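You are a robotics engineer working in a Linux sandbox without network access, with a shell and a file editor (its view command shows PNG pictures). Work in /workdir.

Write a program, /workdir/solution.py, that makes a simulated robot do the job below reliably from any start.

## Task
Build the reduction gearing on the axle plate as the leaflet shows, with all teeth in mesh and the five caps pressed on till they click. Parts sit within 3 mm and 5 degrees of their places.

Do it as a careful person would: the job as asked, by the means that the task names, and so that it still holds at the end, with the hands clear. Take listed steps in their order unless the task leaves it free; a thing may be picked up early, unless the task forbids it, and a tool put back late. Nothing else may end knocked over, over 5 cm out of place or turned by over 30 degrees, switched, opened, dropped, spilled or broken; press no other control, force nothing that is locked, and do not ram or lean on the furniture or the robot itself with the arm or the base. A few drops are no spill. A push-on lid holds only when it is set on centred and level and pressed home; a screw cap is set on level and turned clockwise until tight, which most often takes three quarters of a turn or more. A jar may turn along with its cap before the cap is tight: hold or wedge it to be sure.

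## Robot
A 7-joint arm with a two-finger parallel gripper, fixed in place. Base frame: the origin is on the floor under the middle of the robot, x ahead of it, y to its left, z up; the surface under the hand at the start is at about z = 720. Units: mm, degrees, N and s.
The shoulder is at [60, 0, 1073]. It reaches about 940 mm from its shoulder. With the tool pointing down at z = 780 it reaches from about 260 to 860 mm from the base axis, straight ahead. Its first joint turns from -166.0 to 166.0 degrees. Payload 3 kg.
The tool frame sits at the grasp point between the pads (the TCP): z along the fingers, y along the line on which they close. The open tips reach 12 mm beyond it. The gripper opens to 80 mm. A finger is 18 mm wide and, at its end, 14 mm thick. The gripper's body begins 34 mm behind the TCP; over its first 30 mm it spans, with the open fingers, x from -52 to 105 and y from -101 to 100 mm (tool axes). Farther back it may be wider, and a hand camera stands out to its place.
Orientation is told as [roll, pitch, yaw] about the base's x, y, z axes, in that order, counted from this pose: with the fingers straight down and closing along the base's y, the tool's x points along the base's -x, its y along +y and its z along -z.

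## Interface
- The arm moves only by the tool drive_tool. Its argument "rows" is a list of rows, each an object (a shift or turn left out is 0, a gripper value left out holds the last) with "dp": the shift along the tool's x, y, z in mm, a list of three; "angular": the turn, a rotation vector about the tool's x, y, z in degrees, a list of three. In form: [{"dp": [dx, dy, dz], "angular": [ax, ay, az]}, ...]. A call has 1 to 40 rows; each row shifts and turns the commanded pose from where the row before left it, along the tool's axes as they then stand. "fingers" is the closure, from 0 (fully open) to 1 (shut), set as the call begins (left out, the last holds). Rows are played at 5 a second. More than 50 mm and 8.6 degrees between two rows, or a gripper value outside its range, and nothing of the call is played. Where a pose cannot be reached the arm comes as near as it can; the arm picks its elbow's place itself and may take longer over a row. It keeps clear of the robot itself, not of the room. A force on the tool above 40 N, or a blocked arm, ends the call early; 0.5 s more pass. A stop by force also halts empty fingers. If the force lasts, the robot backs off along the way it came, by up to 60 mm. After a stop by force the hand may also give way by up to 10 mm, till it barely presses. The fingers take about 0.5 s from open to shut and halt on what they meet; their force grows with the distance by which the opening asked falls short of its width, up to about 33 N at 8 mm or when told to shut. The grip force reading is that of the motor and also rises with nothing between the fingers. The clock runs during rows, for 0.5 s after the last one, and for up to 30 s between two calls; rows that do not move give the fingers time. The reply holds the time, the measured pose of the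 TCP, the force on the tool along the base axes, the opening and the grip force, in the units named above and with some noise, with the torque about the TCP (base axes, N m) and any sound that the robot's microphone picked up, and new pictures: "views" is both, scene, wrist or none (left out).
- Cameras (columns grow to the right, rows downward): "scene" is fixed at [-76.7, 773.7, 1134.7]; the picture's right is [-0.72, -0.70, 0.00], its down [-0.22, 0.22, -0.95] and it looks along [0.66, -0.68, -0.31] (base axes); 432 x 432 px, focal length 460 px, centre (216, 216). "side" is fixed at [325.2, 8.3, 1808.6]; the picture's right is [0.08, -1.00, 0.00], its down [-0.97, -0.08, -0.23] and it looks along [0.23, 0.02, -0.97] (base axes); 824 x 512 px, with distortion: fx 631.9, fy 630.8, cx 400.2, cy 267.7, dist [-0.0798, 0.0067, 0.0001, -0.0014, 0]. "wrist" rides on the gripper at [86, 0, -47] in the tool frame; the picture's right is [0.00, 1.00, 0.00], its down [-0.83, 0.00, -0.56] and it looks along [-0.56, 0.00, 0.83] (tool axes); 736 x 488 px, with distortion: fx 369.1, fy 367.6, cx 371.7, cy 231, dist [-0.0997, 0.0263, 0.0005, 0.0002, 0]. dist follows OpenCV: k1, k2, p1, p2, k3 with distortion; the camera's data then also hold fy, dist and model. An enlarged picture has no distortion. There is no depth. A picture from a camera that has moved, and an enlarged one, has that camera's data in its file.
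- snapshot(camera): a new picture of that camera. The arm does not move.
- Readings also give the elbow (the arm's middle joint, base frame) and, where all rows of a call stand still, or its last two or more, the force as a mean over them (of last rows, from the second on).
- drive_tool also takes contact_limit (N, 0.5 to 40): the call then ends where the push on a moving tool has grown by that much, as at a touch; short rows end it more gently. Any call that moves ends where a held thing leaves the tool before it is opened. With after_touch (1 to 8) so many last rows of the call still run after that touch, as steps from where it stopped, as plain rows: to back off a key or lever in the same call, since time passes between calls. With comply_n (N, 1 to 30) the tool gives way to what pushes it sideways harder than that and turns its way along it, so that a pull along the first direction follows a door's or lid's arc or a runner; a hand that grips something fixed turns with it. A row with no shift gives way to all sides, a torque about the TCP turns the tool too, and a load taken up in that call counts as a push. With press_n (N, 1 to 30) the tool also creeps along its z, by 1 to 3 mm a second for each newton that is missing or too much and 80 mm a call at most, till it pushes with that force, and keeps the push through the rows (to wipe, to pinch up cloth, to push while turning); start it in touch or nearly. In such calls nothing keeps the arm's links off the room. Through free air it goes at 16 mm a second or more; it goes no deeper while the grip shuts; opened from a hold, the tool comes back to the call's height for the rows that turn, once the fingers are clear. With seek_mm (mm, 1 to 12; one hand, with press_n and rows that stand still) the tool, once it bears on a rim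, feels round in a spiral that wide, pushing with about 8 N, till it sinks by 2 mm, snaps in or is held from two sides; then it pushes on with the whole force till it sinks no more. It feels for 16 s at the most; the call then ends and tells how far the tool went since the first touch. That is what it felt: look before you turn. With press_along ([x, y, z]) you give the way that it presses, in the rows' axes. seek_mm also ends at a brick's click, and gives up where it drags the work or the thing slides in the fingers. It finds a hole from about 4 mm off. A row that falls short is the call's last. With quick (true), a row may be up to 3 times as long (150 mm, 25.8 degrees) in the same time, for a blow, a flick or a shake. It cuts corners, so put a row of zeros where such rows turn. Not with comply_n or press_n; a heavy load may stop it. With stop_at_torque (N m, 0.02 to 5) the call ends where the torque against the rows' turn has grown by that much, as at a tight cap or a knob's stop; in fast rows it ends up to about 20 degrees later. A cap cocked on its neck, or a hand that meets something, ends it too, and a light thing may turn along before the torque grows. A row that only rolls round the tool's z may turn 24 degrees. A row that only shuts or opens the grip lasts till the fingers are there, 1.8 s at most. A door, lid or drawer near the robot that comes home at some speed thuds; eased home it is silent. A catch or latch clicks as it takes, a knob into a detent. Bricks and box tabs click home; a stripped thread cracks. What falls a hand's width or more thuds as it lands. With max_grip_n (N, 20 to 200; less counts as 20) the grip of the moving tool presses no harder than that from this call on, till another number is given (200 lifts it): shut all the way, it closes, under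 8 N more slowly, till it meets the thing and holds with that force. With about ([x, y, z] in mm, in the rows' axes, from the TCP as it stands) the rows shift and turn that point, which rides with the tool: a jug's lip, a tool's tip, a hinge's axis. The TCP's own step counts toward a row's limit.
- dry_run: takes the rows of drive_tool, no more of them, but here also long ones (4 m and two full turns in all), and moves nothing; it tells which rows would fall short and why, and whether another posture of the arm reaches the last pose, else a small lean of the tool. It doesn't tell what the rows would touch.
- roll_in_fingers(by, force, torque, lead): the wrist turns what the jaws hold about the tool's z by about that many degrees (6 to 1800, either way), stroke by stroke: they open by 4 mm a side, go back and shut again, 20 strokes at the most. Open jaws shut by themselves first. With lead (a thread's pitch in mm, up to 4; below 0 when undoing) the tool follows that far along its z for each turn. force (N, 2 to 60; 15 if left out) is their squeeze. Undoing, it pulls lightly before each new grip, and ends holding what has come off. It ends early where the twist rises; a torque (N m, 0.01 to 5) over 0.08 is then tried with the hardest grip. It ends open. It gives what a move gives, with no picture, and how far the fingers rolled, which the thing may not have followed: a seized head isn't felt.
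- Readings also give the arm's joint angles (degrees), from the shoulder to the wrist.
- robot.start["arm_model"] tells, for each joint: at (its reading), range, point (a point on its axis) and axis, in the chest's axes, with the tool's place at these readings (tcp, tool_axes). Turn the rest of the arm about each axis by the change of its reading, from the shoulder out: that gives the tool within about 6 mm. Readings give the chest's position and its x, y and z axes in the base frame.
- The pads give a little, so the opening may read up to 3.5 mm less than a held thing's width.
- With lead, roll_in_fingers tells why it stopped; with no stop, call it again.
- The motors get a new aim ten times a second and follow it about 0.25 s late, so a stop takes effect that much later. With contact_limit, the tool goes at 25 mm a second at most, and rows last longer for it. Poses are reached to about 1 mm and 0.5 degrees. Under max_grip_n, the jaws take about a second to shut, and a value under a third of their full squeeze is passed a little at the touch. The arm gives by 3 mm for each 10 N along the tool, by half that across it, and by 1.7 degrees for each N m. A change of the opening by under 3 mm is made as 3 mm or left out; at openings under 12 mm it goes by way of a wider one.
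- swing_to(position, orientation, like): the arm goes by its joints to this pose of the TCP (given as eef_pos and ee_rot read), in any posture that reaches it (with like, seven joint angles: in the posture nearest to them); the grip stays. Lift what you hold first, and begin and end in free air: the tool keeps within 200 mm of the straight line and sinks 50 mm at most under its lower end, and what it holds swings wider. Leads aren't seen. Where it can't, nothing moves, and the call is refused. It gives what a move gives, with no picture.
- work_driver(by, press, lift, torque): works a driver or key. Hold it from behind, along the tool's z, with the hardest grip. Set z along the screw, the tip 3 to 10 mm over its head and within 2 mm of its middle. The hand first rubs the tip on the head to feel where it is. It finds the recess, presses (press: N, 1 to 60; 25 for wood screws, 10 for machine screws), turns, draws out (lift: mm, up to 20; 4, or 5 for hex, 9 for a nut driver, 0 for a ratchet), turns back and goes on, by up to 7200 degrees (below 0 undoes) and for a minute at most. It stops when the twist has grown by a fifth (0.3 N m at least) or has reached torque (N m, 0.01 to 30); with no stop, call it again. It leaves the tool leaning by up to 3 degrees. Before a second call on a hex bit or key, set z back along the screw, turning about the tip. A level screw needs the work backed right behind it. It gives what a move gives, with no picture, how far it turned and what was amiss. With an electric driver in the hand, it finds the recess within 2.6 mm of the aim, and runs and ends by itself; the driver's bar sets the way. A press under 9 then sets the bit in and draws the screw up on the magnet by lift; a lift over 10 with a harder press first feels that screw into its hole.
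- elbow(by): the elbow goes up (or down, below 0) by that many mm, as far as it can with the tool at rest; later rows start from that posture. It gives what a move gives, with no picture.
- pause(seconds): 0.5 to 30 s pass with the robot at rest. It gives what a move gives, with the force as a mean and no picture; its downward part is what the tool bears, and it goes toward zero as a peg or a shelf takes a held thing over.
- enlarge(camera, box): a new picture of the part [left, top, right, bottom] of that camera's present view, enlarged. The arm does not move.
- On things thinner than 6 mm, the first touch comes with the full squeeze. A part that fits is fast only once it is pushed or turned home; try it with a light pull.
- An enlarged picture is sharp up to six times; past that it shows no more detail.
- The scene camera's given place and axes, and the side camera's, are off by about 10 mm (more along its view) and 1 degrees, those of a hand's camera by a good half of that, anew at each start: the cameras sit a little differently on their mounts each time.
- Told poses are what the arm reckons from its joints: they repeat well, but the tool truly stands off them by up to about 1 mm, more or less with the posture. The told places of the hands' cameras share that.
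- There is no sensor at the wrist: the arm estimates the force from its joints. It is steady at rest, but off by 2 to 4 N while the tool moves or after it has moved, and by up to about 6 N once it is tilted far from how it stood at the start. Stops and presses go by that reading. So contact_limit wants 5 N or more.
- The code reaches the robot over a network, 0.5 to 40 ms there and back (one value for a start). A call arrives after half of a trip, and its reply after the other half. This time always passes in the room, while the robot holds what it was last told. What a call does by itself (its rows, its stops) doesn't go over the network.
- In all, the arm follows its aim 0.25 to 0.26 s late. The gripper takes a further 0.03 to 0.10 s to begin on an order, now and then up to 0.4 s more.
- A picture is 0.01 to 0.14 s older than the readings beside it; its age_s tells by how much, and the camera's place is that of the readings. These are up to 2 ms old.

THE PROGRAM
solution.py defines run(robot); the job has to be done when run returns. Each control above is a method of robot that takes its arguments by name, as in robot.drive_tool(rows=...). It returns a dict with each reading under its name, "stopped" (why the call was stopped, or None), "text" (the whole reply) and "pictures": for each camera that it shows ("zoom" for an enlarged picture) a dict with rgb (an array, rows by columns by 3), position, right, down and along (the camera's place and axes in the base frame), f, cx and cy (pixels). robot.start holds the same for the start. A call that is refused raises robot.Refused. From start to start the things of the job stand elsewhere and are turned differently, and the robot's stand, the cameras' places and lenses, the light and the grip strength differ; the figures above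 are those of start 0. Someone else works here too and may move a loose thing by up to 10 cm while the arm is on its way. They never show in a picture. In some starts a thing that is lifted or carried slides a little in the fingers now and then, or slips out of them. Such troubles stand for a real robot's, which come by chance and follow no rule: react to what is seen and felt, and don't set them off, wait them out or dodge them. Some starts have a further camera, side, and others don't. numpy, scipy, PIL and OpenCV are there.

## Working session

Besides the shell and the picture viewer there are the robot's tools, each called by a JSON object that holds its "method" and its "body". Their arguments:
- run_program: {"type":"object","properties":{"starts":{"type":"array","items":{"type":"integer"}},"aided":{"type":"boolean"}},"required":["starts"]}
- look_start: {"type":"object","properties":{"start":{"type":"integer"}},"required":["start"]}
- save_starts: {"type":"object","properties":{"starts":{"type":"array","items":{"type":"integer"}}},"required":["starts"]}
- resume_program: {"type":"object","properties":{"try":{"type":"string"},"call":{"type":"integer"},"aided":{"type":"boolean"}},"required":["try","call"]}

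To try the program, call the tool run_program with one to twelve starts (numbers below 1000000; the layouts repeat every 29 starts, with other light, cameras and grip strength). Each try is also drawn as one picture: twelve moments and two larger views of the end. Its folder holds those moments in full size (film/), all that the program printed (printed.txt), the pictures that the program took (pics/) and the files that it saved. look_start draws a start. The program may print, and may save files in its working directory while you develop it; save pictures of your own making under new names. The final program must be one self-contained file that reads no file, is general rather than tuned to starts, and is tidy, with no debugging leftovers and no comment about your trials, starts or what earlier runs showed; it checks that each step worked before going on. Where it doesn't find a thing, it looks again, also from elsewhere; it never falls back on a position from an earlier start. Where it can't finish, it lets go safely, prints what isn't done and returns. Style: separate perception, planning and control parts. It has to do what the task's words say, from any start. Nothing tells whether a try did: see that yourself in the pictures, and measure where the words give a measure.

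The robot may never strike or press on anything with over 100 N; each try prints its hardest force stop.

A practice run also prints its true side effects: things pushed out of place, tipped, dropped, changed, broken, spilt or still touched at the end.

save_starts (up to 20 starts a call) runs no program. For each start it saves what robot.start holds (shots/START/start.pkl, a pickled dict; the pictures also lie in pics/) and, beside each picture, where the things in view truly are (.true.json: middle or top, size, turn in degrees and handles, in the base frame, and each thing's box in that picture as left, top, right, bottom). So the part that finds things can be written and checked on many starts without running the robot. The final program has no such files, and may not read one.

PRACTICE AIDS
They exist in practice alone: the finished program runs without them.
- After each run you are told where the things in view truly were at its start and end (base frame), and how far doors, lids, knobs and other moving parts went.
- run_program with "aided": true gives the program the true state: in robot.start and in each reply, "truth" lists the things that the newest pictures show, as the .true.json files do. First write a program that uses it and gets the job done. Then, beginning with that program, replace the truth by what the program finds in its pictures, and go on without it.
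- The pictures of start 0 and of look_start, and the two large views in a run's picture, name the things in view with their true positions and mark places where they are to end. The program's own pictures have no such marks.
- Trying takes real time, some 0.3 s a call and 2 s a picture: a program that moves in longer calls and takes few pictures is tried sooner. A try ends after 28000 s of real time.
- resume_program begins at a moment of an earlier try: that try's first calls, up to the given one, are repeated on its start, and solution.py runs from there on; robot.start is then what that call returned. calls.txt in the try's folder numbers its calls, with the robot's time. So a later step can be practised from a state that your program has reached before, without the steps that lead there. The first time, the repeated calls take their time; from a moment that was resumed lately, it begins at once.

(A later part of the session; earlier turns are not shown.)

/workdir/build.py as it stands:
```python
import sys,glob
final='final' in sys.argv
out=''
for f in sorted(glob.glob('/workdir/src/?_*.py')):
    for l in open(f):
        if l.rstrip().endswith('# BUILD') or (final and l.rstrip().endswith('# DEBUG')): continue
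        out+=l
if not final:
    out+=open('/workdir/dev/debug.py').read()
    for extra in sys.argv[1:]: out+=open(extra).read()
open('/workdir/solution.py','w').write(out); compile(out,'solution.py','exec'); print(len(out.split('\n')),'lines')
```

{"method": "run_program", "body": {"starts": [208,233,236,237,238,240,241,243,245,246]}}

```text
start 208: the program ran to its end; ended at 1830 s after 1030 calls; force stops 0; side effects: none; picture: runs/038_start208/film.png
truly, at the start (base frame, mm): axle plate middle [578.0, 128.0, 756.0], turned -94.0 degrees; short spacer middle [528.0, 312.0, 725.0], turned -166.0 degrees; short spacer middle [458.0, 306.0, 725.0], turned 60.0 degrees; medium spacer middle [577.0, 340.0, 735.0], turned -49.0 degrees; long spacer middle [720.0, 234.0, 733.0], turned 172.0 degrees; extra long spacer middle [816.0, 432.0, 737.0], turned -139.0 degrees; hand crank middle [436.0, 59.0, 749.0], turned 50.0 degrees; red gear middle [630.0, -176.0, 727.0], turned -45.0 degrees; yellow gear middle [599.0, -44.0, 727.0], turned -147.0 degrees; green gear middle [440.0, 184.0, 727.0], turned -30.0 degrees; blue gear middle [714.0, 159.0, 727.0], turned -171.0 degrees; axle cap middle [679.0, 71.0, 727.0], turned 92.0 degrees; axle cap middle [755.0, 228.0, 727.0], turned 105.0 degrees; axle cap middle [784.0, -215.0, 727.0], turned 101.0 degrees; axle cap middle [789.0, -87.0, 727.0], turned -126.0 degrees; axle cap middle [711.0, -43.0, 727.0], turned 140.0 degrees
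truly, at the end (base frame, mm): axle plate middle [578.0, 128.0, 756.0], turned -94.0 degrees; short spacer middle [586.0, 150.0, 738.0], turned 29.0 degrees; short spacer middle [575.0, 180.0, 738.0], turned 90.0 degrees; medium spacer middle [569.0, 120.0, 742.0], turned -18.0 degrees; long spacer middle [582.0, 85.0, 746.0], turned -142.0 degrees; extra long spacer middle [563.0, 53.0, 750.0], turned -28.0 degrees; hand crank middle [575.0, 193.0, 772.0], turned -93.0 degrees; red gear middle [586.0, 150.0, 750.0], turned 63.0 degrees; yellow gear middle [569.0, 120.0, 758.0], turned -79.0 degrees; green gear middle [582.0, 86.0, 766.0], turned 3.0 degrees; blue gear middle [563.0, 52.0, 774.0], turned -114.0 degrees; axle cap middle [575.0, 180.0, 790.0], turned 146.0 degrees; axle cap middle [569.0, 120.0, 774.0], turned 173.0 degrees; axle cap middle [563.0, 52.0, 790.0], turned -173.0 degrees; axle cap middle [582.0, 86.0, 782.0], turned -64.0 degrees; axle cap middle [586.0, 150.0, 766.0], turned -154.0 degrees
The short spacer for axle 2: the short spacer is no longer between the fingers; looking again.
The yellow gear for axle 3: it doesn't show where it was; looking again.
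END left 0 views 199 real 1369 cpu 117 MB 353

start 233: the program ran to its end; ended at 1216 s after 758 calls; force stops 0; side effects: none; picture: runs/038_start233/film.png
truly, at the start (base frame, mm): axle plate middle [680.0, 205.0, 756.0], turned -5.0 degrees; short spacer middle [739.0, 355.0, 725.0], turned 7.0 degrees; short spacer middle [489.0, 383.0, 725.0], turned 122.0 degrees; medium spacer middle [407.0, 206.0, 729.0], turned -155.0 degrees; long spacer middle [540.0, 248.0, 733.0], turned 68.0 degrees; extra long spacer middle [662.0, 310.0, 737.0], turned 144.0 degrees; hand crank middle [401.0, 371.0, 749.0], turned 104.0 degrees; red gear middle [576.0, 84.0, 727.0], turned 94.0 degrees; yellow gear middle [654.0, 73.0, 727.0], turned 15.0 degrees; green gear middle [502.0, 67.0, 727.0], turned -118.0 degrees; blue gear middle [584.0, -87.0, 727.0], turned 92.0 degrees; axle cap middle [429.0, 124.0, 727.0], turned -42.0 degrees; axle cap middle [641.0, -35.0, 727.0], turned 76.0 degrees; axle cap middle [484.0, -82.0, 727.0], turned 102.0 degrees; axle cap middle [646.0, -99.0, 727.0], turned -69.0 degrees; axle cap middle [664.0, -166.0, 727.0], turned 52.0 degrees
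truly, at the end (base frame, mm): axle plate middle [680.0, 205.0, 756.0], turned -5.0 degrees; short spacer middle [658.0, 214.0, 738.0], turned -27.0 degrees; short spacer middle [627.0, 203.0, 738.0], turned 64.0 degrees; medium spacer middle [688.0, 197.0, 742.0], turned 152.0 degrees; long spacer middle [723.0, 209.0, 746.0], turned 30.0 degrees; extra long spacer middle [756.0, 189.0, 750.0], turned 86.0 degrees; hand crank middle [615.0, 204.0, 772.0], turned -6.0 degrees; red gear middle [658.0, 214.0, 750.0], turned 62.0 degrees; yellow gear middle [688.0, 197.0, 758.0], turned -23.0 degrees; green gear middle [722.0, 209.0, 766.0], turned -146.0 degrees; blue gear middle [755.0, 189.0, 774.0], turned 71.0 degrees; axle cap middle [628.0, 203.0, 790.0], turned -86.0 degrees; axle cap middle [688.0, 197.0, 774.0], turned 50.0 degrees; axle cap middle [658.0, 214.0, 766.0], turned 78.0 degrees; axle cap middle [722.0, 209.0, 782.0], turned -79.0 degrees; axle cap middle [756.0, 190.0, 790.0], turned 43.0 degrees
The red gear for axle 2: it doesn't show where it was; looking again.
END left 0 views 145 real 973 cpu 55 MB 336

start 236: the program ran to its end; ended at 1252 s after 737 calls; force stops 0; side effects: none; picture: runs/038_start236/film.png
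truly, at the start (base frame, mm): axle plate middle [654.0, 205.0, 756.0], turned -90.0 degrees; short spacer middle [548.0, 262.0, 725.0], turned 101.0 degrees; short spacer middle [782.0, 296.0, 725.0], turned -16.0 degrees; medium spacer middle [789.0, 463.0, 729.0], turned -33.0 degrees; long spacer middle [549.0, 193.0, 733.0], turned 20.0 degrees; extra long spacer middle [744.0, 286.0, 737.0], turned 54.0 degrees; hand crank middle [699.0, 604.0, 749.0], turned -1.0 degrees; red gear middle [797.0, 23.0, 727.0], turned -70.0 degrees; yellow gear middle [613.0, -189.0, 727.0], turned -23.0 degrees; green gear middle [434.0, -43.0, 727.0], turned 130.0 degrees; blue gear middle [765.0, 218.0, 727.0], turned -85.0 degrees; axle cap middle [715.0, -13.0, 727.0], turned 106.0 degrees; axle cap middle [697.0, -115.0, 727.0], turned -90.0 degrees; axle cap middle [476.0, 143.0, 727.0], turned -160.0 degrees; axle cap middle [749.0, 132.0, 727.0], turned 52.0 degrees; axle cap middle [733.0, 65.0, 727.0], turned -127.0 degrees
truly, at the end (base frame, mm): axle plate middle [654.0, 205.0, 756.0], turned -90.0 degrees; short spacer middle [647.0, 257.0, 738.0], turned 142.0 degrees; short spacer middle [661.0, 227.0, 738.0], turned -125.0 degrees; medium spacer middle [647.0, 196.0, 742.0], turned 68.0 degrees; long spacer middle [662.0, 163.0, 746.0], turned 68.0 degrees; extra long spacer middle [646.0, 128.0, 750.0], turned 101.0 degrees; hand crank middle [647.0, 269.0, 772.0], turned -89.0 degrees; red gear middle [661.0, 228.0, 750.0], turned -22.0 degrees; yellow gear middle [646.0, 196.0, 758.0], turned 72.0 degrees; green gear middle [662.0, 163.0, 766.0], turned -171.0 degrees; blue gear middle [646.0, 128.0, 774.0], turned -41.0 degrees; axle cap middle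 [646.0, 196.0, 774.0], turned 180.0 degrees; axle cap middle [661.0, 227.0, 766.0], turned -9.0 degrees; axle cap middle [647.0, 257.0, 790.0], turned -106.0 degrees; axle cap middle [646.0, 128.0, 790.0], turned 117.0 degrees; axle cap middle [662.0, 163.0, 782.0], turned -44.0 degrees
END left 0 views 131 real 992 cpu 47 MB 320

start 237: the program ran to its end; ended at 2253 s after 1316 calls; force stops 0; side effects: none; picture: runs/038_start237/film.png
truly, at the start (base frame, mm): axle plate middle [578.0, 128.0, 756.0], turned -94.0 degrees; short spacer middle [528.0, 312.0, 725.0], turned -166.0 degrees; short spacer middle [458.0, 306.0, 725.0], turned 60.0 degrees; medium spacer middle [577.0, 340.0, 735.0], turned -49.0 degrees; long spacer middle [720.0, 234.0, 733.0], turned 172.0 degrees; extra long spacer middle [816.0, 432.0, 737.0], turned -139.0 degrees; hand crank middle [436.0, 59.0, 749.0], turned 50.0 degrees; red gear middle [630.0, -176.0, 727.0], turned -45.0 degrees; yellow gear middle [599.0, -44.0, 727.0], turned -147.0 degrees; green gear middle [440.0, 184.0, 727.0], turned -30.0 degrees; blue gear middle [714.0, 159.0, 727.0], turned -171.0 degrees; axle cap middle [679.0, 71.0, 727.0], turned 92.0 degrees; axle cap middle [755.0, 228.0, 727.0], turned 105.0 degrees; axle cap middle [784.0, -215.0, 727.0], turned 101.0 degrees; axle cap middle [789.0, -87.0, 727.0], turned -126.0 degrees; axle cap middle [711.0, -43.0, 727.0], turned 140.0 degrees
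truly, at the end (base frame, mm): axle plate middle [578.0, 128.0, 756.0], turned -94.0 degrees; short spacer middle [586.0, 150.0, 738.0], turned 75.0 degrees; short spacer middle [574.0, 180.0, 738.0], turned 88.0 degrees; long spacer middle [582.0, 86.0, 746.0], turned -117.0 degrees; extra long spacer middle [563.0, 52.0, 750.0], turned -180.0 degrees; hand crank middle [576.0, 193.0, 772.0], turned -96.0 degrees; red gear middle [586.0, 150.0, 750.0], turned 44.0 degrees; yellow gear middle [569.0, 120.0, 758.0], turned -53.0 degrees; green gear middle [582.0, 86.0, 766.0], turned 5.0 degrees; blue gear middle [563.0, 52.0, 774.0], turned -114.0 degrees; axle cap middle [575.0, 180.0, 790.0], turned 146.0 degrees; axle cap middle [569.0, 120.0, 774.0], turned 168.0 degrees; axle cap middle [563.0, 52.0, 790.0], turned -147.0 degrees; axle cap middle [582.0, 86.0, 782.0], turned -62.0 degrees; axle cap middle [586.0, 150.0, 766.0], turned -149.0 degrees; leaflet middle [902.0, 182.0, 853.0], turned -91.0 degrees
The long spacer for axle 4: the long spacer is no longer between the fingers; looking again.
The extra long spacer for axle 5: the extra long spacer is no longer between the fingers; looking again.
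The extra long spacer for axle 5: the extra long spacer is no longer between the fingers; looking again.
The extra long spacer for axle 5: it has shifted in the fingers; looking again.
The axle cap for axle 5: the axle cap is no longer between the fingers; looking again.
END left 0 views 262 real 1634 cpu 175 MB 375

start 238: the program ran to its end; ended at 1524 s after 909 calls; force stops 1, the hardest at 40 N; side effects: none; picture: runs/038_start238/film.png
truly, at the start (base frame, mm): axle plate middle [602.0, 143.0, 756.0], turned -86.0 degrees; short spacer middle [540.0, 443.0, 727.0], turned 77.0 degrees; short spacer middle [461.0, 156.0, 725.0], turned 22.0 degrees; medium spacer middle [797.0, 236.0, 729.0], turned 171.0 degrees; long spacer middle [566.0, 293.0, 733.0], turned -28.0 degrees; extra long spacer middle [512.0, 54.0, 737.0], turned 130.0 degrees; hand crank middle [754.0, 340.0, 749.0], turned -42.0 degrees; red gear middle [734.0, -141.0, 727.0], turned -98.0 degrees; yellow gear middle [724.0, 25.0, 727.0], turned 0.0 degrees; green gear middle [674.0, -251.0, 727.0], turned 5.0 degrees; blue gear middle [744.0, 151.0, 727.0], turned -130.0 degrees; axle cap middle [783.0, -50.0, 727.0], turned -4.0 degrees; axle cap middle [700.0, 306.0, 727.0], turned 80.0 degrees; axle cap middle [422.0, -87.0, 727.0], turned -12.0 degrees; axle cap middle [752.0, -62.0, 727.0], turned -88.0 degrees; axle cap middle [533.0, -97.0, 727.0], turned 36.0 degrees
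truly, at the end (base frame, mm): axle plate middle [602.0, 143.0, 756.0], turned -86.0 degrees; short spacer middle [608.0, 166.0, 738.0], turned -7.0 degrees; short spacer middle [591.0, 194.0, 738.0], turned 74.0 degrees; medium spacer middle [595.0, 133.0, 742.0], turned -108.0 degrees; long spacer middle [613.0, 101.0, 746.0], turned 26.0 degrees; extra long spacer middle [599.0, 66.0, 750.0], turned -166.0 degrees; hand crank middle [590.0, 207.0, 772.0], turned -85.0 degrees; red gear middle [608.0, 166.0, 750.0], turned -19.0 degrees; yellow gear middle [595.0, 133.0, 758.0], turned 76.0 degrees; green gear middle [613.0, 102.0, 766.0], turned 103.0 degrees; blue gear middle [599.0, 65.0, 774.0], turned -64.0 degrees; axle cap middle [599.0, 66.0, 790.0], turned 70.0 degrees; axle cap middle [613.0, 102.0, 782.0], turned 132.0 degrees; axle cap middle [591.0, 194.0, 790.0], turned 80.0 degrees; axle cap middle [595.0, 133.0, 774.0], turned -11.0 degrees; axle cap middle [607.0, 166.0, 766.0], turned 119.0 degrees
The hand crank for axle 1: the hand crank is no longer between the fingers; looking again.
The axle cap for axle 4: it doesn't show where it was; looking again.
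END left 0 views 174 real 1176 cpu 101 MB 361

start 240: the program ran to its end; ended at 1456 s after 892 calls; force stops 0; side effects: none; picture: runs/038_start240/film.png
truly, at the start (base frame, mm): axle plate middle [604.0, 102.0, 756.0], turned -92.0 degrees; short spacer middle [618.0, 342.0, 731.0], turned -22.0 degrees; short spacer middle [506.0, 65.0, 725.0], turned -43.0 degrees; medium spacer middle [617.0, 378.0, 735.0], turned -146.0 degrees; long spacer middle [702.0, 175.0, 733.0], turned -138.0 degrees; extra long spacer middle [493.0, 486.0, 737.0], turned -18.0 degrees; hand crank middle [725.0, 91.0, 749.0], turned -155.0 degrees; red gear middle [594.0, -71.0, 727.0], turned 103.0 degrees; yellow gear middle [398.0, 81.0, 727.0], turned -14.0 degrees; green gear middle [522.0, -109.0, 727.0], turned 88.0 degrees; blue gear middle [720.0, -172.0, 727.0], turned -180.0 degrees; axle cap middle [764.0, 162.0, 727.0], turned 147.0 degrees; axle cap middle [701.0, -65.0, 727.0], turned 165.0 degrees; axle cap middle [506.0, -197.0, 727.0], turned -112.0 degrees; axle cap middle [541.0, -256.0, 727.0], turned -136.0 degrees; axle cap middle [748.0, 42.0, 727.0], turned 24.0 degrees
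truly, at the end (base frame, mm): axle plate middle [604.0, 102.0, 756.0], turned -92.0 degrees; short spacer middle [612.0, 124.0, 738.0], turned 122.0 degrees; short spacer middle [598.0, 154.0, 738.0], turned 17.0 degrees; medium spacer middle [596.0, 94.0, 742.0], turned -115.0 degrees; long spacer middle [610.0, 60.0, 746.0], turned -106.0 degrees; extra long spacer middle [593.0, 25.0, 750.0], turned 0.0 degrees; hand crank middle [598.0, 167.0, 772.0], turned -91.0 degrees; red gear middle [611.0, 124.0, 750.0], turned 155.0 degrees; yellow gear middle [596.0, 93.0, 758.0], turned 38.0 degrees; green gear middle [610.0, 60.0, 766.0], turned -172.0 degrees; blue gear middle [593.0, 26.0, 774.0], turned -112.0 degrees; axle cap middle [610.0, 60.0, 782.0], turned -149.0 degrees; axle cap middle [596.0, 93.0, 774.0], turned -124.0 degrees; axle cap middle [598.0, 154.0, 790.0], turned -22.0 degrees; axle cap middle [611.0, 124.0, 766.0], turned -43.0 degrees; axle cap middle [593.0, 26.0, 790.0], turned -174.0 degrees
The green gear for axle 4: the green gear is no longer between the fingers; looking again.
The axle cap for axle 4: it doesn't show where it was; looking again.
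END left 0 views 171 real 1122 cpu 83 MB 344

start 241: the program ran to its end; ended at 1178 s after 687 calls; force stops 0; side effects: none; picture: runs/038_start241/film.png
truly, at the start (base frame, mm): axle plate middle [638.0, 65.0, 756.0], turned -89.0 degrees; short spacer middle [688.0, 365.0, 731.0], turned 56.0 degrees; short spacer middle [782.0, 222.0, 725.0], turned -146.0 degrees; medium spacer middle [543.0, 36.0, 729.0], turned -55.0 degrees; long spacer middle [581.0, -84.0, 733.0], turned 142.0 degrees; extra long spacer middle [491.0, 224.0, 737.0], turned 38.0 degrees; hand crank middle [778.0, 307.0, 749.0], turned 117.0 degrees; red gear middle [651.0, -184.0, 727.0], turned -6.0 degrees; yellow gear middle [767.0, -60.0, 727.0], turned -56.0 degrees; green gear middle [531.0, -152.0, 727.0], turned -104.0 degrees; blue gear middle [788.0, 99.0, 727.0], turned -173.0 degrees; axle cap middle [736.0, -214.0, 727.0], turned 177.0 degrees; axle cap middle [826.0, -257.0, 727.0], turned 79.0 degrees; axle cap middle [675.0, -72.0, 727.0], turned 154.0 degrees; axle cap middle [706.0, -319.0, 727.0], turned -140.0 degrees; axle cap middle [569.0, -281.0, 727.0], turned 102.0 degrees
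truly, at the end (base frame, mm): axle plate middle [638.0, 65.0, 756.0], turned -89.0 degrees; short spacer middle [629.0, 117.0, 738.0], turned 99.0 degrees; short spacer middle [644.0, 88.0, 738.0], turned -171.0 degrees; medium spacer middle [631.0, 56.0, 742.0], turned 14.0 degrees; long spacer middle [647.0, 24.0, 746.0], turned -134.0 degrees; extra long spacer middle [631.0, -11.0, 750.0], turned 76.0 degrees; hand crank middle [629.0, 130.0, 772.0], turned -88.0 degrees; red gear middle [644.0, 88.0, 750.0], turned 69.0 degrees; yellow gear middle [630.0, 57.0, 758.0], turned 24.0 degrees; green gear middle [646.0, 24.0, 766.0], turned -10.0 degrees; blue gear middle [631.0, -12.0, 774.0], turned -99.0 degrees; axle cap middle [630.0, 56.0, 774.0], turned -95.0 degrees; axle cap middle [631.0, -12.0, 790.0], turned -119.0 degrees; axle cap middle [644.0, 88.0, 766.0], turned 127.0 degrees; axle cap middle [646.0, 24.0, 782.0], turned -46.0 degrees; axle cap middle [630.0, 117.0, 790.0], turned -161.0 degrees
END left 0 views 125 real 915 cpu 39 MB 333

start 243: the program ran to its end; ended at 1677 s after 891 calls; force stops 0; side effects: none; picture: runs/038_start243/film.png
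truly, at the start (base frame, mm): axle plate middle [458.0, 205.0, 756.0], turned 7.0 degrees; short spacer middle [507.0, 451.0, 725.0], turned -108.0 degrees; short spacer middle [580.0, 367.0, 731.0], turned 108.0 degrees; medium spacer middle [770.0, 232.0, 729.0], turned -20.0 degrees; long spacer middle [624.0, 225.0, 733.0], turned -103.0 degrees; extra long spacer middle [566.0, 304.0, 737.0], turned -122.0 degrees; hand crank middle [692.0, 457.0, 733.0], turned -137.0 degrees; red gear middle [788.0, -133.0, 727.0], turned 88.0 degrees; yellow gear middle [608.0, -145.0, 727.0], turned 8.0 degrees; green gear middle [813.0, -62.0, 727.0], turned -86.0 degrees; blue gear middle [470.0, -6.0, 727.0], turned -169.0 degrees; axle cap middle [668.0, 242.0, 727.0], turned 46.0 degrees; axle cap middle [627.0, 185.0, 727.0], turned 48.0 degrees; axle cap middle [594.0, -88.0, 727.0], turned 97.0 degrees; axle cap middle [520.0, -112.0, 727.0], turned 68.0 degrees; axle cap middle [740.0, -57.0, 727.0], turned 106.0 degrees
truly, at the end (base frame, mm): axle plate middle [458.0, 205.0, 756.0], turned 7.0 degrees; short spacer middle [407.0, 191.0, 738.0], turned -169.0 degrees; short spacer middle [435.0, 208.0, 738.0], turned 70.0 degrees; medium spacer middle [468.0, 198.0, 742.0], turned -31.0 degrees; long spacer middle [499.0, 218.0, 746.0], turned -140.0 degrees; extra long spacer middle [535.0, 206.0, 750.0], turned -165.0 degrees; hand crank middle [395.0, 189.0, 772.0], turned 8.0 degrees; red gear middle [435.0, 208.0, 750.0], turned 75.0 degrees; yellow gear middle [467.0, 198.0, 758.0], turned 23.0 degrees; green gear middle [498.0, 218.0, 766.0], turned -120.0 degrees; blue gear middle [535.0, 206.0, 774.0], turned 176.0 degrees; axle cap middle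 [498.0, 218.0, 782.0], turned 9.0 degrees; axle cap middle [468.0, 198.0, 774.0], turned 16.0 degrees; axle cap middle [435.0, 208.0, 766.0], turned 82.0 degrees; axle cap middle [407.0, 191.0, 790.0], turned 65.0 degrees; axle cap middle [535.0, 206.0, 790.0], turned 103.0 degrees
END left 0 views 174 real 1267 cpu 143 MB 331

start 245: the program ran to its end; ended at 2146 s after 1223 calls; force stops 0; side effects: none; picture: runs/038_start245/film.png
truly, at the start (base frame, mm): axle plate middle [573.0, -54.0, 756.0], turned 8.0 degrees; short spacer middle [893.0, 264.0, 725.0], turned -7.0 degrees; short spacer middle [531.0, 237.0, 725.0], turned -14.0 degrees; medium spacer middle [776.0, 75.0, 729.0], turned 58.0 degrees; long spacer middle [717.0, 87.0, 733.0], turned -124.0 degrees; extra long spacer middle [669.0, 402.0, 737.0], turned 118.0 degrees; hand crank middle [845.0, 296.0, 749.0], turned 82.0 degrees; red gear middle [699.0, -393.0, 727.0], turned 111.0 degrees; yellow gear middle [618.0, -420.0, 727.0], turned -115.0 degrees; green gear middle [742.0, -267.0, 727.0], turned 132.0 degrees; blue gear middle [792.0, -67.0, 727.0], turned 25.0 degrees; axle cap middle [848.0, 82.0, 727.0], turned -15.0 degrees; axle cap middle [792.0, 5.0, 727.0], turned -63.0 degrees; axle cap middle [854.0, -24.0, 727.0], turned -67.0 degrees; axle cap middle [815.0, -288.0, 727.0], turned -13.0 degrees; axle cap middle [813.0, -211.0, 727.0], turned 104.0 degrees
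truly, at the end (base frame, mm): axle plate middle [573.0, -54.0, 756.0], turned 8.0 degrees; short spacer middle [550.0, -51.0, 738.0], turned 148.0 degrees; short spacer middle [523.0, -69.0, 738.0], turned -57.0 degrees; medium spacer middle [583.0, -61.0, 742.0], turned 30.0 degrees; long spacer middle [614.0, -41.0, 746.0], turned -148.0 degrees; extra long spacer middle [651.0, -52.0, 750.0], turned 76.0 degrees; hand crank middle [510.0, -70.0, 772.0], turned 7.0 degrees; red gear middle [550.0, -51.0, 750.0], turned 148.0 degrees; yellow gear middle [583.0, -61.0, 758.0], turned -98.0 degrees; green gear middle [614.0, -41.0, 766.0], turned 136.0 degrees; blue gear middle [651.0, -52.0, 774.0], turned 17.0 degrees; axle cap middle [583.0, -61.0, 774.0], turned -31.0 degrees; axle cap middle [523.0, -68.0, 790.0], turned -73.0 degrees; axle cap middle [614.0, -41.0, 782.0], turned -99.0 degrees; axle cap middle [650.0, -52.0, 790.0], turned 70.0 degrees; axle cap middle [550.0, -51.0, 766.0], turned 99.0 degrees
The short spacer for axle 2: the hand crank is no longer between the fingers; looking again.
The hand crank for axle 1: the hand crank is no longer between the fingers; looking again.
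The axle cap for axle 1: the axle cap is no longer between the fingers; looking again.
END left 0 views 230 real 1602 cpu 157 MB 354

start 246: the program ran to its end; ended at 1160 s after 678 calls; force stops 0; side effects: none; picture: runs/038_start246/film.png
truly, at the start (base frame, mm): axle plate middle [600.0, -3.0, 756.0], turned -90.0 degrees; short spacer middle [717.0, 62.0, 725.0], turned 57.0 degrees; short spacer middle [733.0, 348.0, 725.0], turned 105.0 degrees; medium spacer middle [411.0, 178.0, 729.0], turned 108.0 degrees; long spacer middle [481.0, 47.0, 733.0], turned -88.0 degrees; extra long spacer middle [544.0, 297.0, 743.0], turned -133.0 degrees; hand crank middle [801.0, 290.0, 749.0], turned 164.0 degrees; red gear middle [766.0, -201.0, 727.0], turned 73.0 degrees; yellow gear middle [459.0, -259.0, 727.0], turned -170.0 degrees; green gear middle [678.0, -162.0, 727.0], turned -88.0 degrees; blue gear middle [755.0, -6.0, 727.0], turned -23.0 degrees; axle cap middle [495.0, -44.0, 727.0], turned -172.0 degrees; axle cap middle [577.0, -338.0, 727.0], turned -20.0 degrees; axle cap middle [517.0, 55.0, 727.0], turned -161.0 degrees; axle cap middle [708.0, -233.0, 727.0], turned -157.0 degrees; axle cap middle [580.0, -208.0, 727.0], turned 157.0 degrees
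truly, at the end (base frame, mm): axle plate middle [600.0, -3.0, 756.0], turned -90.0 degrees; short spacer middle [593.0, 49.0, 738.0], turned 112.0 degrees; short spacer middle [607.0, 20.0, 738.0], turned -3.0 degrees; medium spacer middle [593.0, -12.0, 742.0], turned -12.0 degrees; long spacer middle [608.0, -45.0, 746.0], turned -23.0 degrees; extra long spacer middle [593.0, -79.0, 750.0], turned -93.0 degrees; hand crank middle [593.0, 62.0, 772.0], turned -89.0 degrees; red gear middle [607.0, 20.0, 750.0], turned 158.0 degrees; yellow gear middle [593.0, -11.0, 758.0], turned -75.0 degrees; green gear middle [608.0, -44.0, 766.0], turned -21.0 degrees; blue gear middle [592.0, -79.0, 774.0], turned 44.0 degrees; axle cap middle [593.0, 49.0, 790.0], turned -97.0 degrees; axle cap middle [608.0, -44.0, 782.0], turned 89.0 degrees; axle cap middle [607.0, 20.0, 766.0], turned -92.0 degrees; axle cap middle [592.0, -79.0, 790.0], turned -71.0 degrees; axle cap middle [593.0, -11.0, 774.0], turned -135.0 degrees
END left 0 views 124 real 917 cpu 46 MB 326
```

```bash
cd /workdir && grep -B6 -A8 "40 N" runs/038_start238/out.txt | cut -c1-170; echo ------; grep -n "STEP\|The \|seated\|inspect\|crank\|set down" runs/038_start237/out.txt | sed -n 15,90p | cut -c1-170
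```

```text
  down [-0.  -0.4 -0.2] 15.3 17.5 [-0.7 -0.5  0.6] 14.4
#60   plate [-0.05  0.05  0.05] 720.2 -85.43 0.68
  seated [-0.01 -0.05 -0.43] 0.0 0.79
STEP short spacer 1
  grasp False False 12.7 34 [-7.8  0.   9.9] 88 7.6
#61   pregrasp [-0.07  0.24  0.  ] -0.0 1.87
  STOP stopped in row 1: the force on the tool passed its limit at 40 N (the readings are from after the stop); the c [536.0, 443.6, 737.0] [-0.2, 0.1, 0.2]
  grip 14.1 [-0.64  0.54  0.01]
  set down [435. 375. 737.] [  6.1 -52.   17.4] 36 0.5
#62   held [ 0.08 -0.    0.1 ] [0. 0. 0.] 0.95 14.1
   at [-0.1  0.1  1.4]
#63 #64 inspect yellow 282 [430. 371. 730.] 2 ('short spacer', array([436.3, 374.5, 724.8]), 719.8, 0) 1.85
STEP short spacer 1
  grasp True False 6.0 34 [ 0.   0.  13.8] 0 6.7
#65   pregrasp [0.08 0.25 0.  ] -0.0 1.92
------
17:#53 #54 inspect black 183 [ 782. -214.  730.] 2 ('axle cap', array([ 783.9, -214.5,  726.4]), 720.6, 0) 1.8
18:#55 #56 inspect black 176 [787. -88. 729.] 2 ('axle cap', array([789. , -86.6, 726.1]), 720.3, 0) 1.85
19:#57 #58 inspect black 157 [709. -43. 729.] 2 ('axle cap', array([710.3, -43.8, 725.9]), 720.1, 0) 1.88
20:#59 #60 inspect black 151 [678.  70. 729.] 2 ('axle cap', array([678.7,  71. , 725.8]), 720.0, 0) 1.87
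31:  seated [-0.02 -0.15 -0.03] 0.0 0.77
32:STEP short spacer 1
42:  seated [-0.05  0.31  0.32] 0.0 0.84
43:STEP medium spacer 2
53:  seated [-0.03  0.02  0.65] 0.0 0.83
54:STEP long spacer 3
59:The long spacer for axle 4: the long spacer is no longer between the fingers; looking again.
60:STEP long spacer 3
63:#92 #93 #94 inspect yellow 867 [ 581. -501.  743.] 3 ('long spacer', array([ 565.3, -507.6,  731.5]), 718.8, 11) 0.43
64:#95 #96 #97 inspect yellow 654 [ 531. -510.  777.] 3 ('long spacer', array([ 538.6, -498.8,  781.9]), 770.0, 24) 0.26
65:#98 #99 #100 inspect yellow 534 [ 686. -502.  759.] 3 ('long spacer', array([ 696.7, -518.7,  744.4]), 746.6, 100) 0.37
66:#101 #102 #103 inspect yellow 378 [ 529. -495.  748.] 3 ('long spacer', array([ 537.7, -500.1,  753.7]), 740.9, 10) 0.39
67:#104 #105 inspect yellow 369 [655. 127. 736.] 2 ('long spacer', array([654.4, 127.2, 733.5]), 720.5, 0) 1.87
78:  seated [-0.04 -0.09  0.47] 0.0 0.83
79:STEP extra long spacer 4
83:  set down [454. 355. 750.] [ 0.3 32.  30.2] 0 0.0
85:The extra long spacer for axle 5: the extra long spacer is no longer between the fingers; looking again.
86:STEP extra long spacer 4
89:#129 #130 #131 inspect yellow 821 [ 355. -503.  753.] 3 ('extra long spacer', array([ 358.5, -536.7,  735.3]), 718.3, 1) 0.3
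90:#132 #133 inspect yellow 569 [675. 430. 737.] 2 ('extra long spacer', array([676.5, 432.7, 732.9]), 727.3, 71) 1.71
95:  set down [453. 392. 751.] [  0.6 -64.   30.9] 0 0.0
97:The extra long spacer for axle 5: the extra long spacer is no longer between the fingers; looking again.
98:STEP extra long spacer 4
101:#153 #154 #155 inspect yellow 565 [ 415. -507.  740.] 3 ('extra long spacer', array([ 399.1, -528.1,  736.2]), 719.2, 1) 0.31
102:#156 #157 inspect yellow 517 [668. 428. 737.] 2 ('extra long spacer', array([667. , 429.5, 733.8]), 733.1, 88) 1.64
107:  set down [453. 392. 753.] [  2.9 -66.   33.1] 10 0.0
110:#163 #164 inspect yellow 698 [453. 392. 738.] 2 ('extra long spacer', array([453.8, 395.9, 737.2]), 720.2, 0) 1.92
111:STEP extra long spacer 4
117:The extra long spacer for axle 5: it has shifted in the fingers; looking again.
118:STEP extra long spacer 4
119:  set down [ 493. -141.  762.] [  0.4 -30.   42.4] 2 0.0
122:#168 #169 inspect yellow 698 [ 489. -139.  737.] 2 ('extra long spacer', array([ 489.3, -138.7,  737.3]), 720.3, 0) 1.91
135:  seated [ 0.   -0.14 -0.19] 0.0 0.76
136:STEP red gear 1
146:  seated [ 0.07  0.07 -0.22] -0.3 0.88
147:STEP yellow gear 2
157:  seated [ 0.07 -0.05  0.1 ] -0.2 0.9
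158:STEP green gear 3
168:  seated [0.03 0.17 0.29] 0.0 0.88
169:STEP blue gear 4
179:  seated [ 0.02 -0.1  -0.32] -0.0 0.89
180:STEP hand crank 0
184:  set down [ 603. -115.  757.] [ 0.  0. 37.] 0 0.0
188:#210 #211 inspect black 1540 [ 593. -113.  745.] 2 ('hand crank', array([ 590.5, -112.5,  748. ]), 720.0, 0) 1.77
189:STEP hand crank 0
199:  crank -1.1
201:  crank -0.1
203:  seated [-0.06  0.12 -0.17] -2.2 0.81
204:STEP axle cap 0
214:  seated [0.02 0.07 1.61] -0.0 0.77
217:STEP axle cap 1
227:  seated [-0.04 -0.2   1.56] 0.0 0.83
230:STEP axle cap 2
240:  seated [-0.   -0.12  1.26] 0.0 0.84
243:STEP axle cap 3
253:  seated [0.02 0.09 1.32] -0.0 0.86
256:STEP axle cap 4
261:The axle cap for axle 5: the axle cap is no longer between the fingers; looking again.
262:STEP axle cap 4
265:#250 #251 inspect black 168 [731. -78. 729.] 2 ('axle cap', array([732. , -77.9, 726. ]), 720.2, 0) 1.84
276:  seated [-0.02  0.03  1.09] 0.0 0.84
279:STEP hand crank 0
281:  crank check -1.5
```

View /workdir/runs/038_start237/film.png

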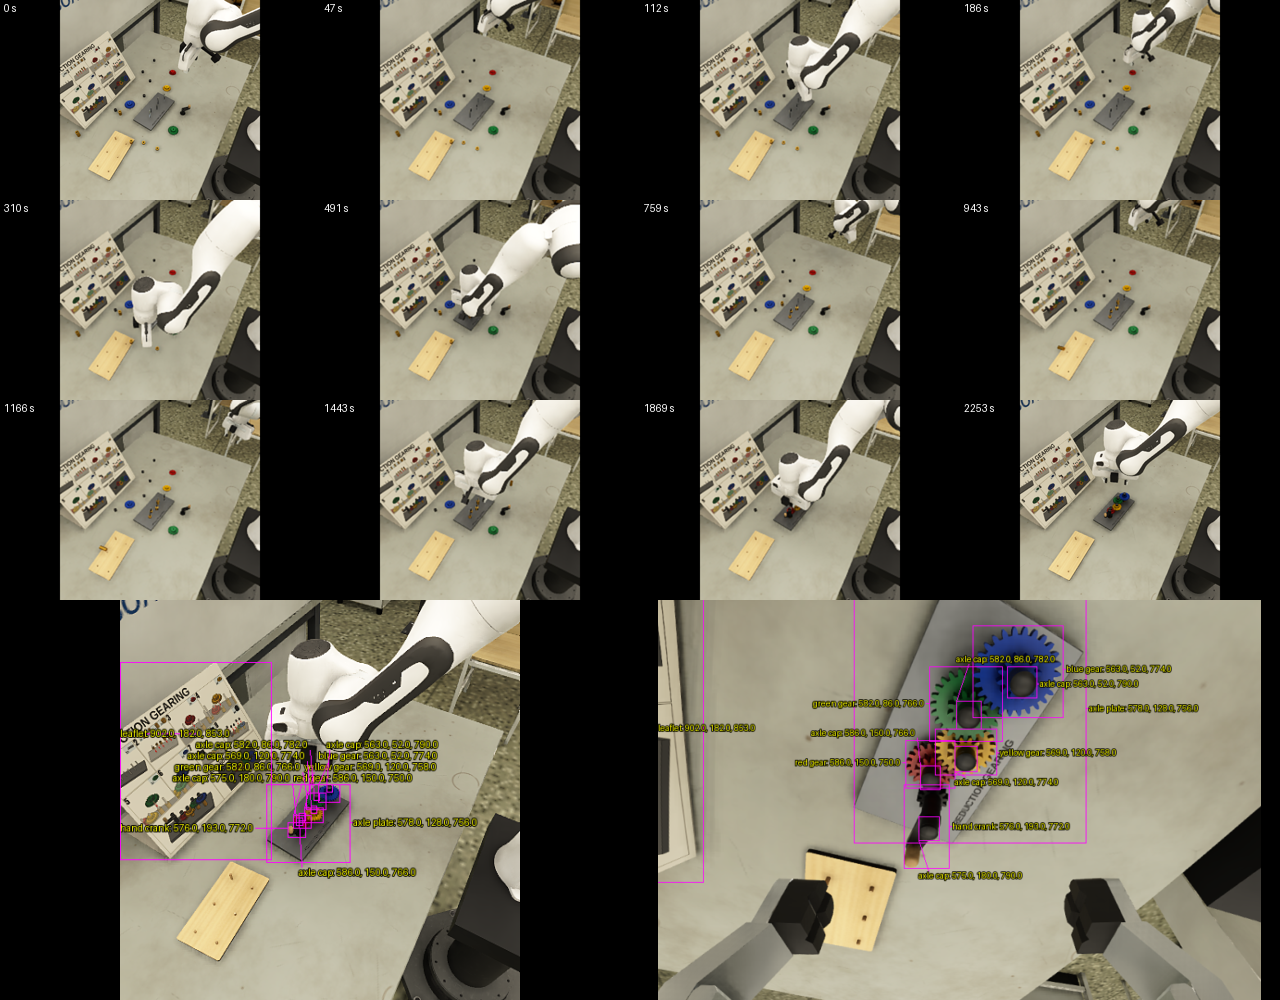

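```bash
cd /workdir && python build.py final && awk 'length>120' solution.py; python dev/unused.py; grep -n -i "debug\|BUILD$\|traceback\|open(\|pickle\|truth\|trial\|start [0-9]" solution.py; grep -n "print(" solution.py; grep -n "#" solution.py | grep -v "=====" | head -30; sed -n 1,40p solution.py; python -m pyflakes solution.py 2>/dev/null | head; md5sum solution.py; cp solution.py dev/final_a.py
```

```text
2341 lines
unused def run 2339
742:        def misses(trial):
743:            posed = moved(pose, trial, shape.middle)
813:        def gap(trial):
814:            posed = moved(pose, trial, shape.middle)
1060:    def mismatch(trial):
1061:        return sum(np.square(outline.difference(kind.shape, trial, 0.7)).sum() for outline in outlines)
1068:    return max(spun, key=lambda trial: refine_pose(views, kind.shape, trial, (0.6,), np.divide(spread, 60))[1])
1132:            trials = nearby(at_rest, shape.middle, x=span(18, 2), y=span(18, 2), yaw=span(25, 5))
1133:            yield by_edges(part.kind, best_by_edges(views, shape, trials, 1.2), (2,))
1220:        trials = nearby(pose, pivot, x=span(doubt, step), y=span(doubt, step), yaw=span(doubt / 2, step / 1.5))
1221:        pose, doubt = best_by_edges(views, whole, trials, step * 0.7), step * 1.2
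1230:    trials = nearby(part.pose, x=span(3, 0.5), y=span(3, 0.5))
1231:    pose = best_by_edges([view], part.kind.shape, trials, 0.4)
1267:    trials = nearby(pose, z=span(8, 0.5) + 4, yaw=span(6, 1.5) if kind.teeth else (0,))
1268:    pose = best_by_edges([view], group, trials, 0.35)
1375:    def wide_open(self):
858:def middle_of_print(views, sheet):
892:    sheet = sheet @ shift(y=middle_of_print(views, sheet))
2045:            print("Not done: turning the crank as in the leaflet.")
2048:            print(f"Not done: the {kind.name} on axle {axle + 1}.")
2058:                print(f"The {kind.name} for axle {axle + 1}: {setback}; looking again.")
21:# Geometry and models
332:# The leaflet's steps: which part goes on which axle.
337:# Plate, board and leaflet have their origins on the table: under the middle, or at the middle of the foot.
352:# The hand behind the fingers, as boxes (lowest and highest corner) in the tool's frame.
474:# Perception: pictures, and fitting models to them
825:# Perception: finding the things
1283:# Planning
1288:FREE_FALL = 2.5  # how far over its seat a part may be let go for the fingers' sake
1735:# Control
1863:# The job
2210:            arm.move(raised(arm.aim, 1.2))  # takes the load off, or the opening fingers would spring down
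"""Builds the reduction gearing on the axle plate with the hand camera alone.

Parts of this file: geometry and models, perception, planning, control, and the job itself.
Units are mm, degrees and N. A pose is a 4 x 4 matrix; a part's own frame has its origin on
the bore's axis at the part's underside, with z up the bore.
"""
from contextlib import suppress
from copy import copy
from dataclasses import dataclass, field, replace
from functools import cached_property
from itertools import combinations, product

import cv2
import numpy as np
from scipy import ndimage
from scipy.optimize import least_squares
from scipy.spatial import ConvexHull, KDTree
from scipy.spatial.transform import Rotation

# ======================================================================================
# Geometry and models
# ======================================================================================

TABLE_Z = 720.0
UP = np.array([0.0, 0.0, 1.0])
TOOL_DOWN = np.diag([-1.0, 1.0, -1.0, 1.0])


def shift(x=0.0, y=0.0, z=0.0):
    pose = np.eye(4)
    pose[:3, 3] = x, y, z
    return pose


def turn(x=0.0, y=0.0, z=0.0):
    """The rotation by a rotation vector in degrees."""
    pose = np.eye(4)
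    pose[:3, :3] = cv2.Rodrigues(np.radians([x, y, z]))[0]
    return pose

7a69109ade6a3d01e3cd54c490c4b358  solution.py
```

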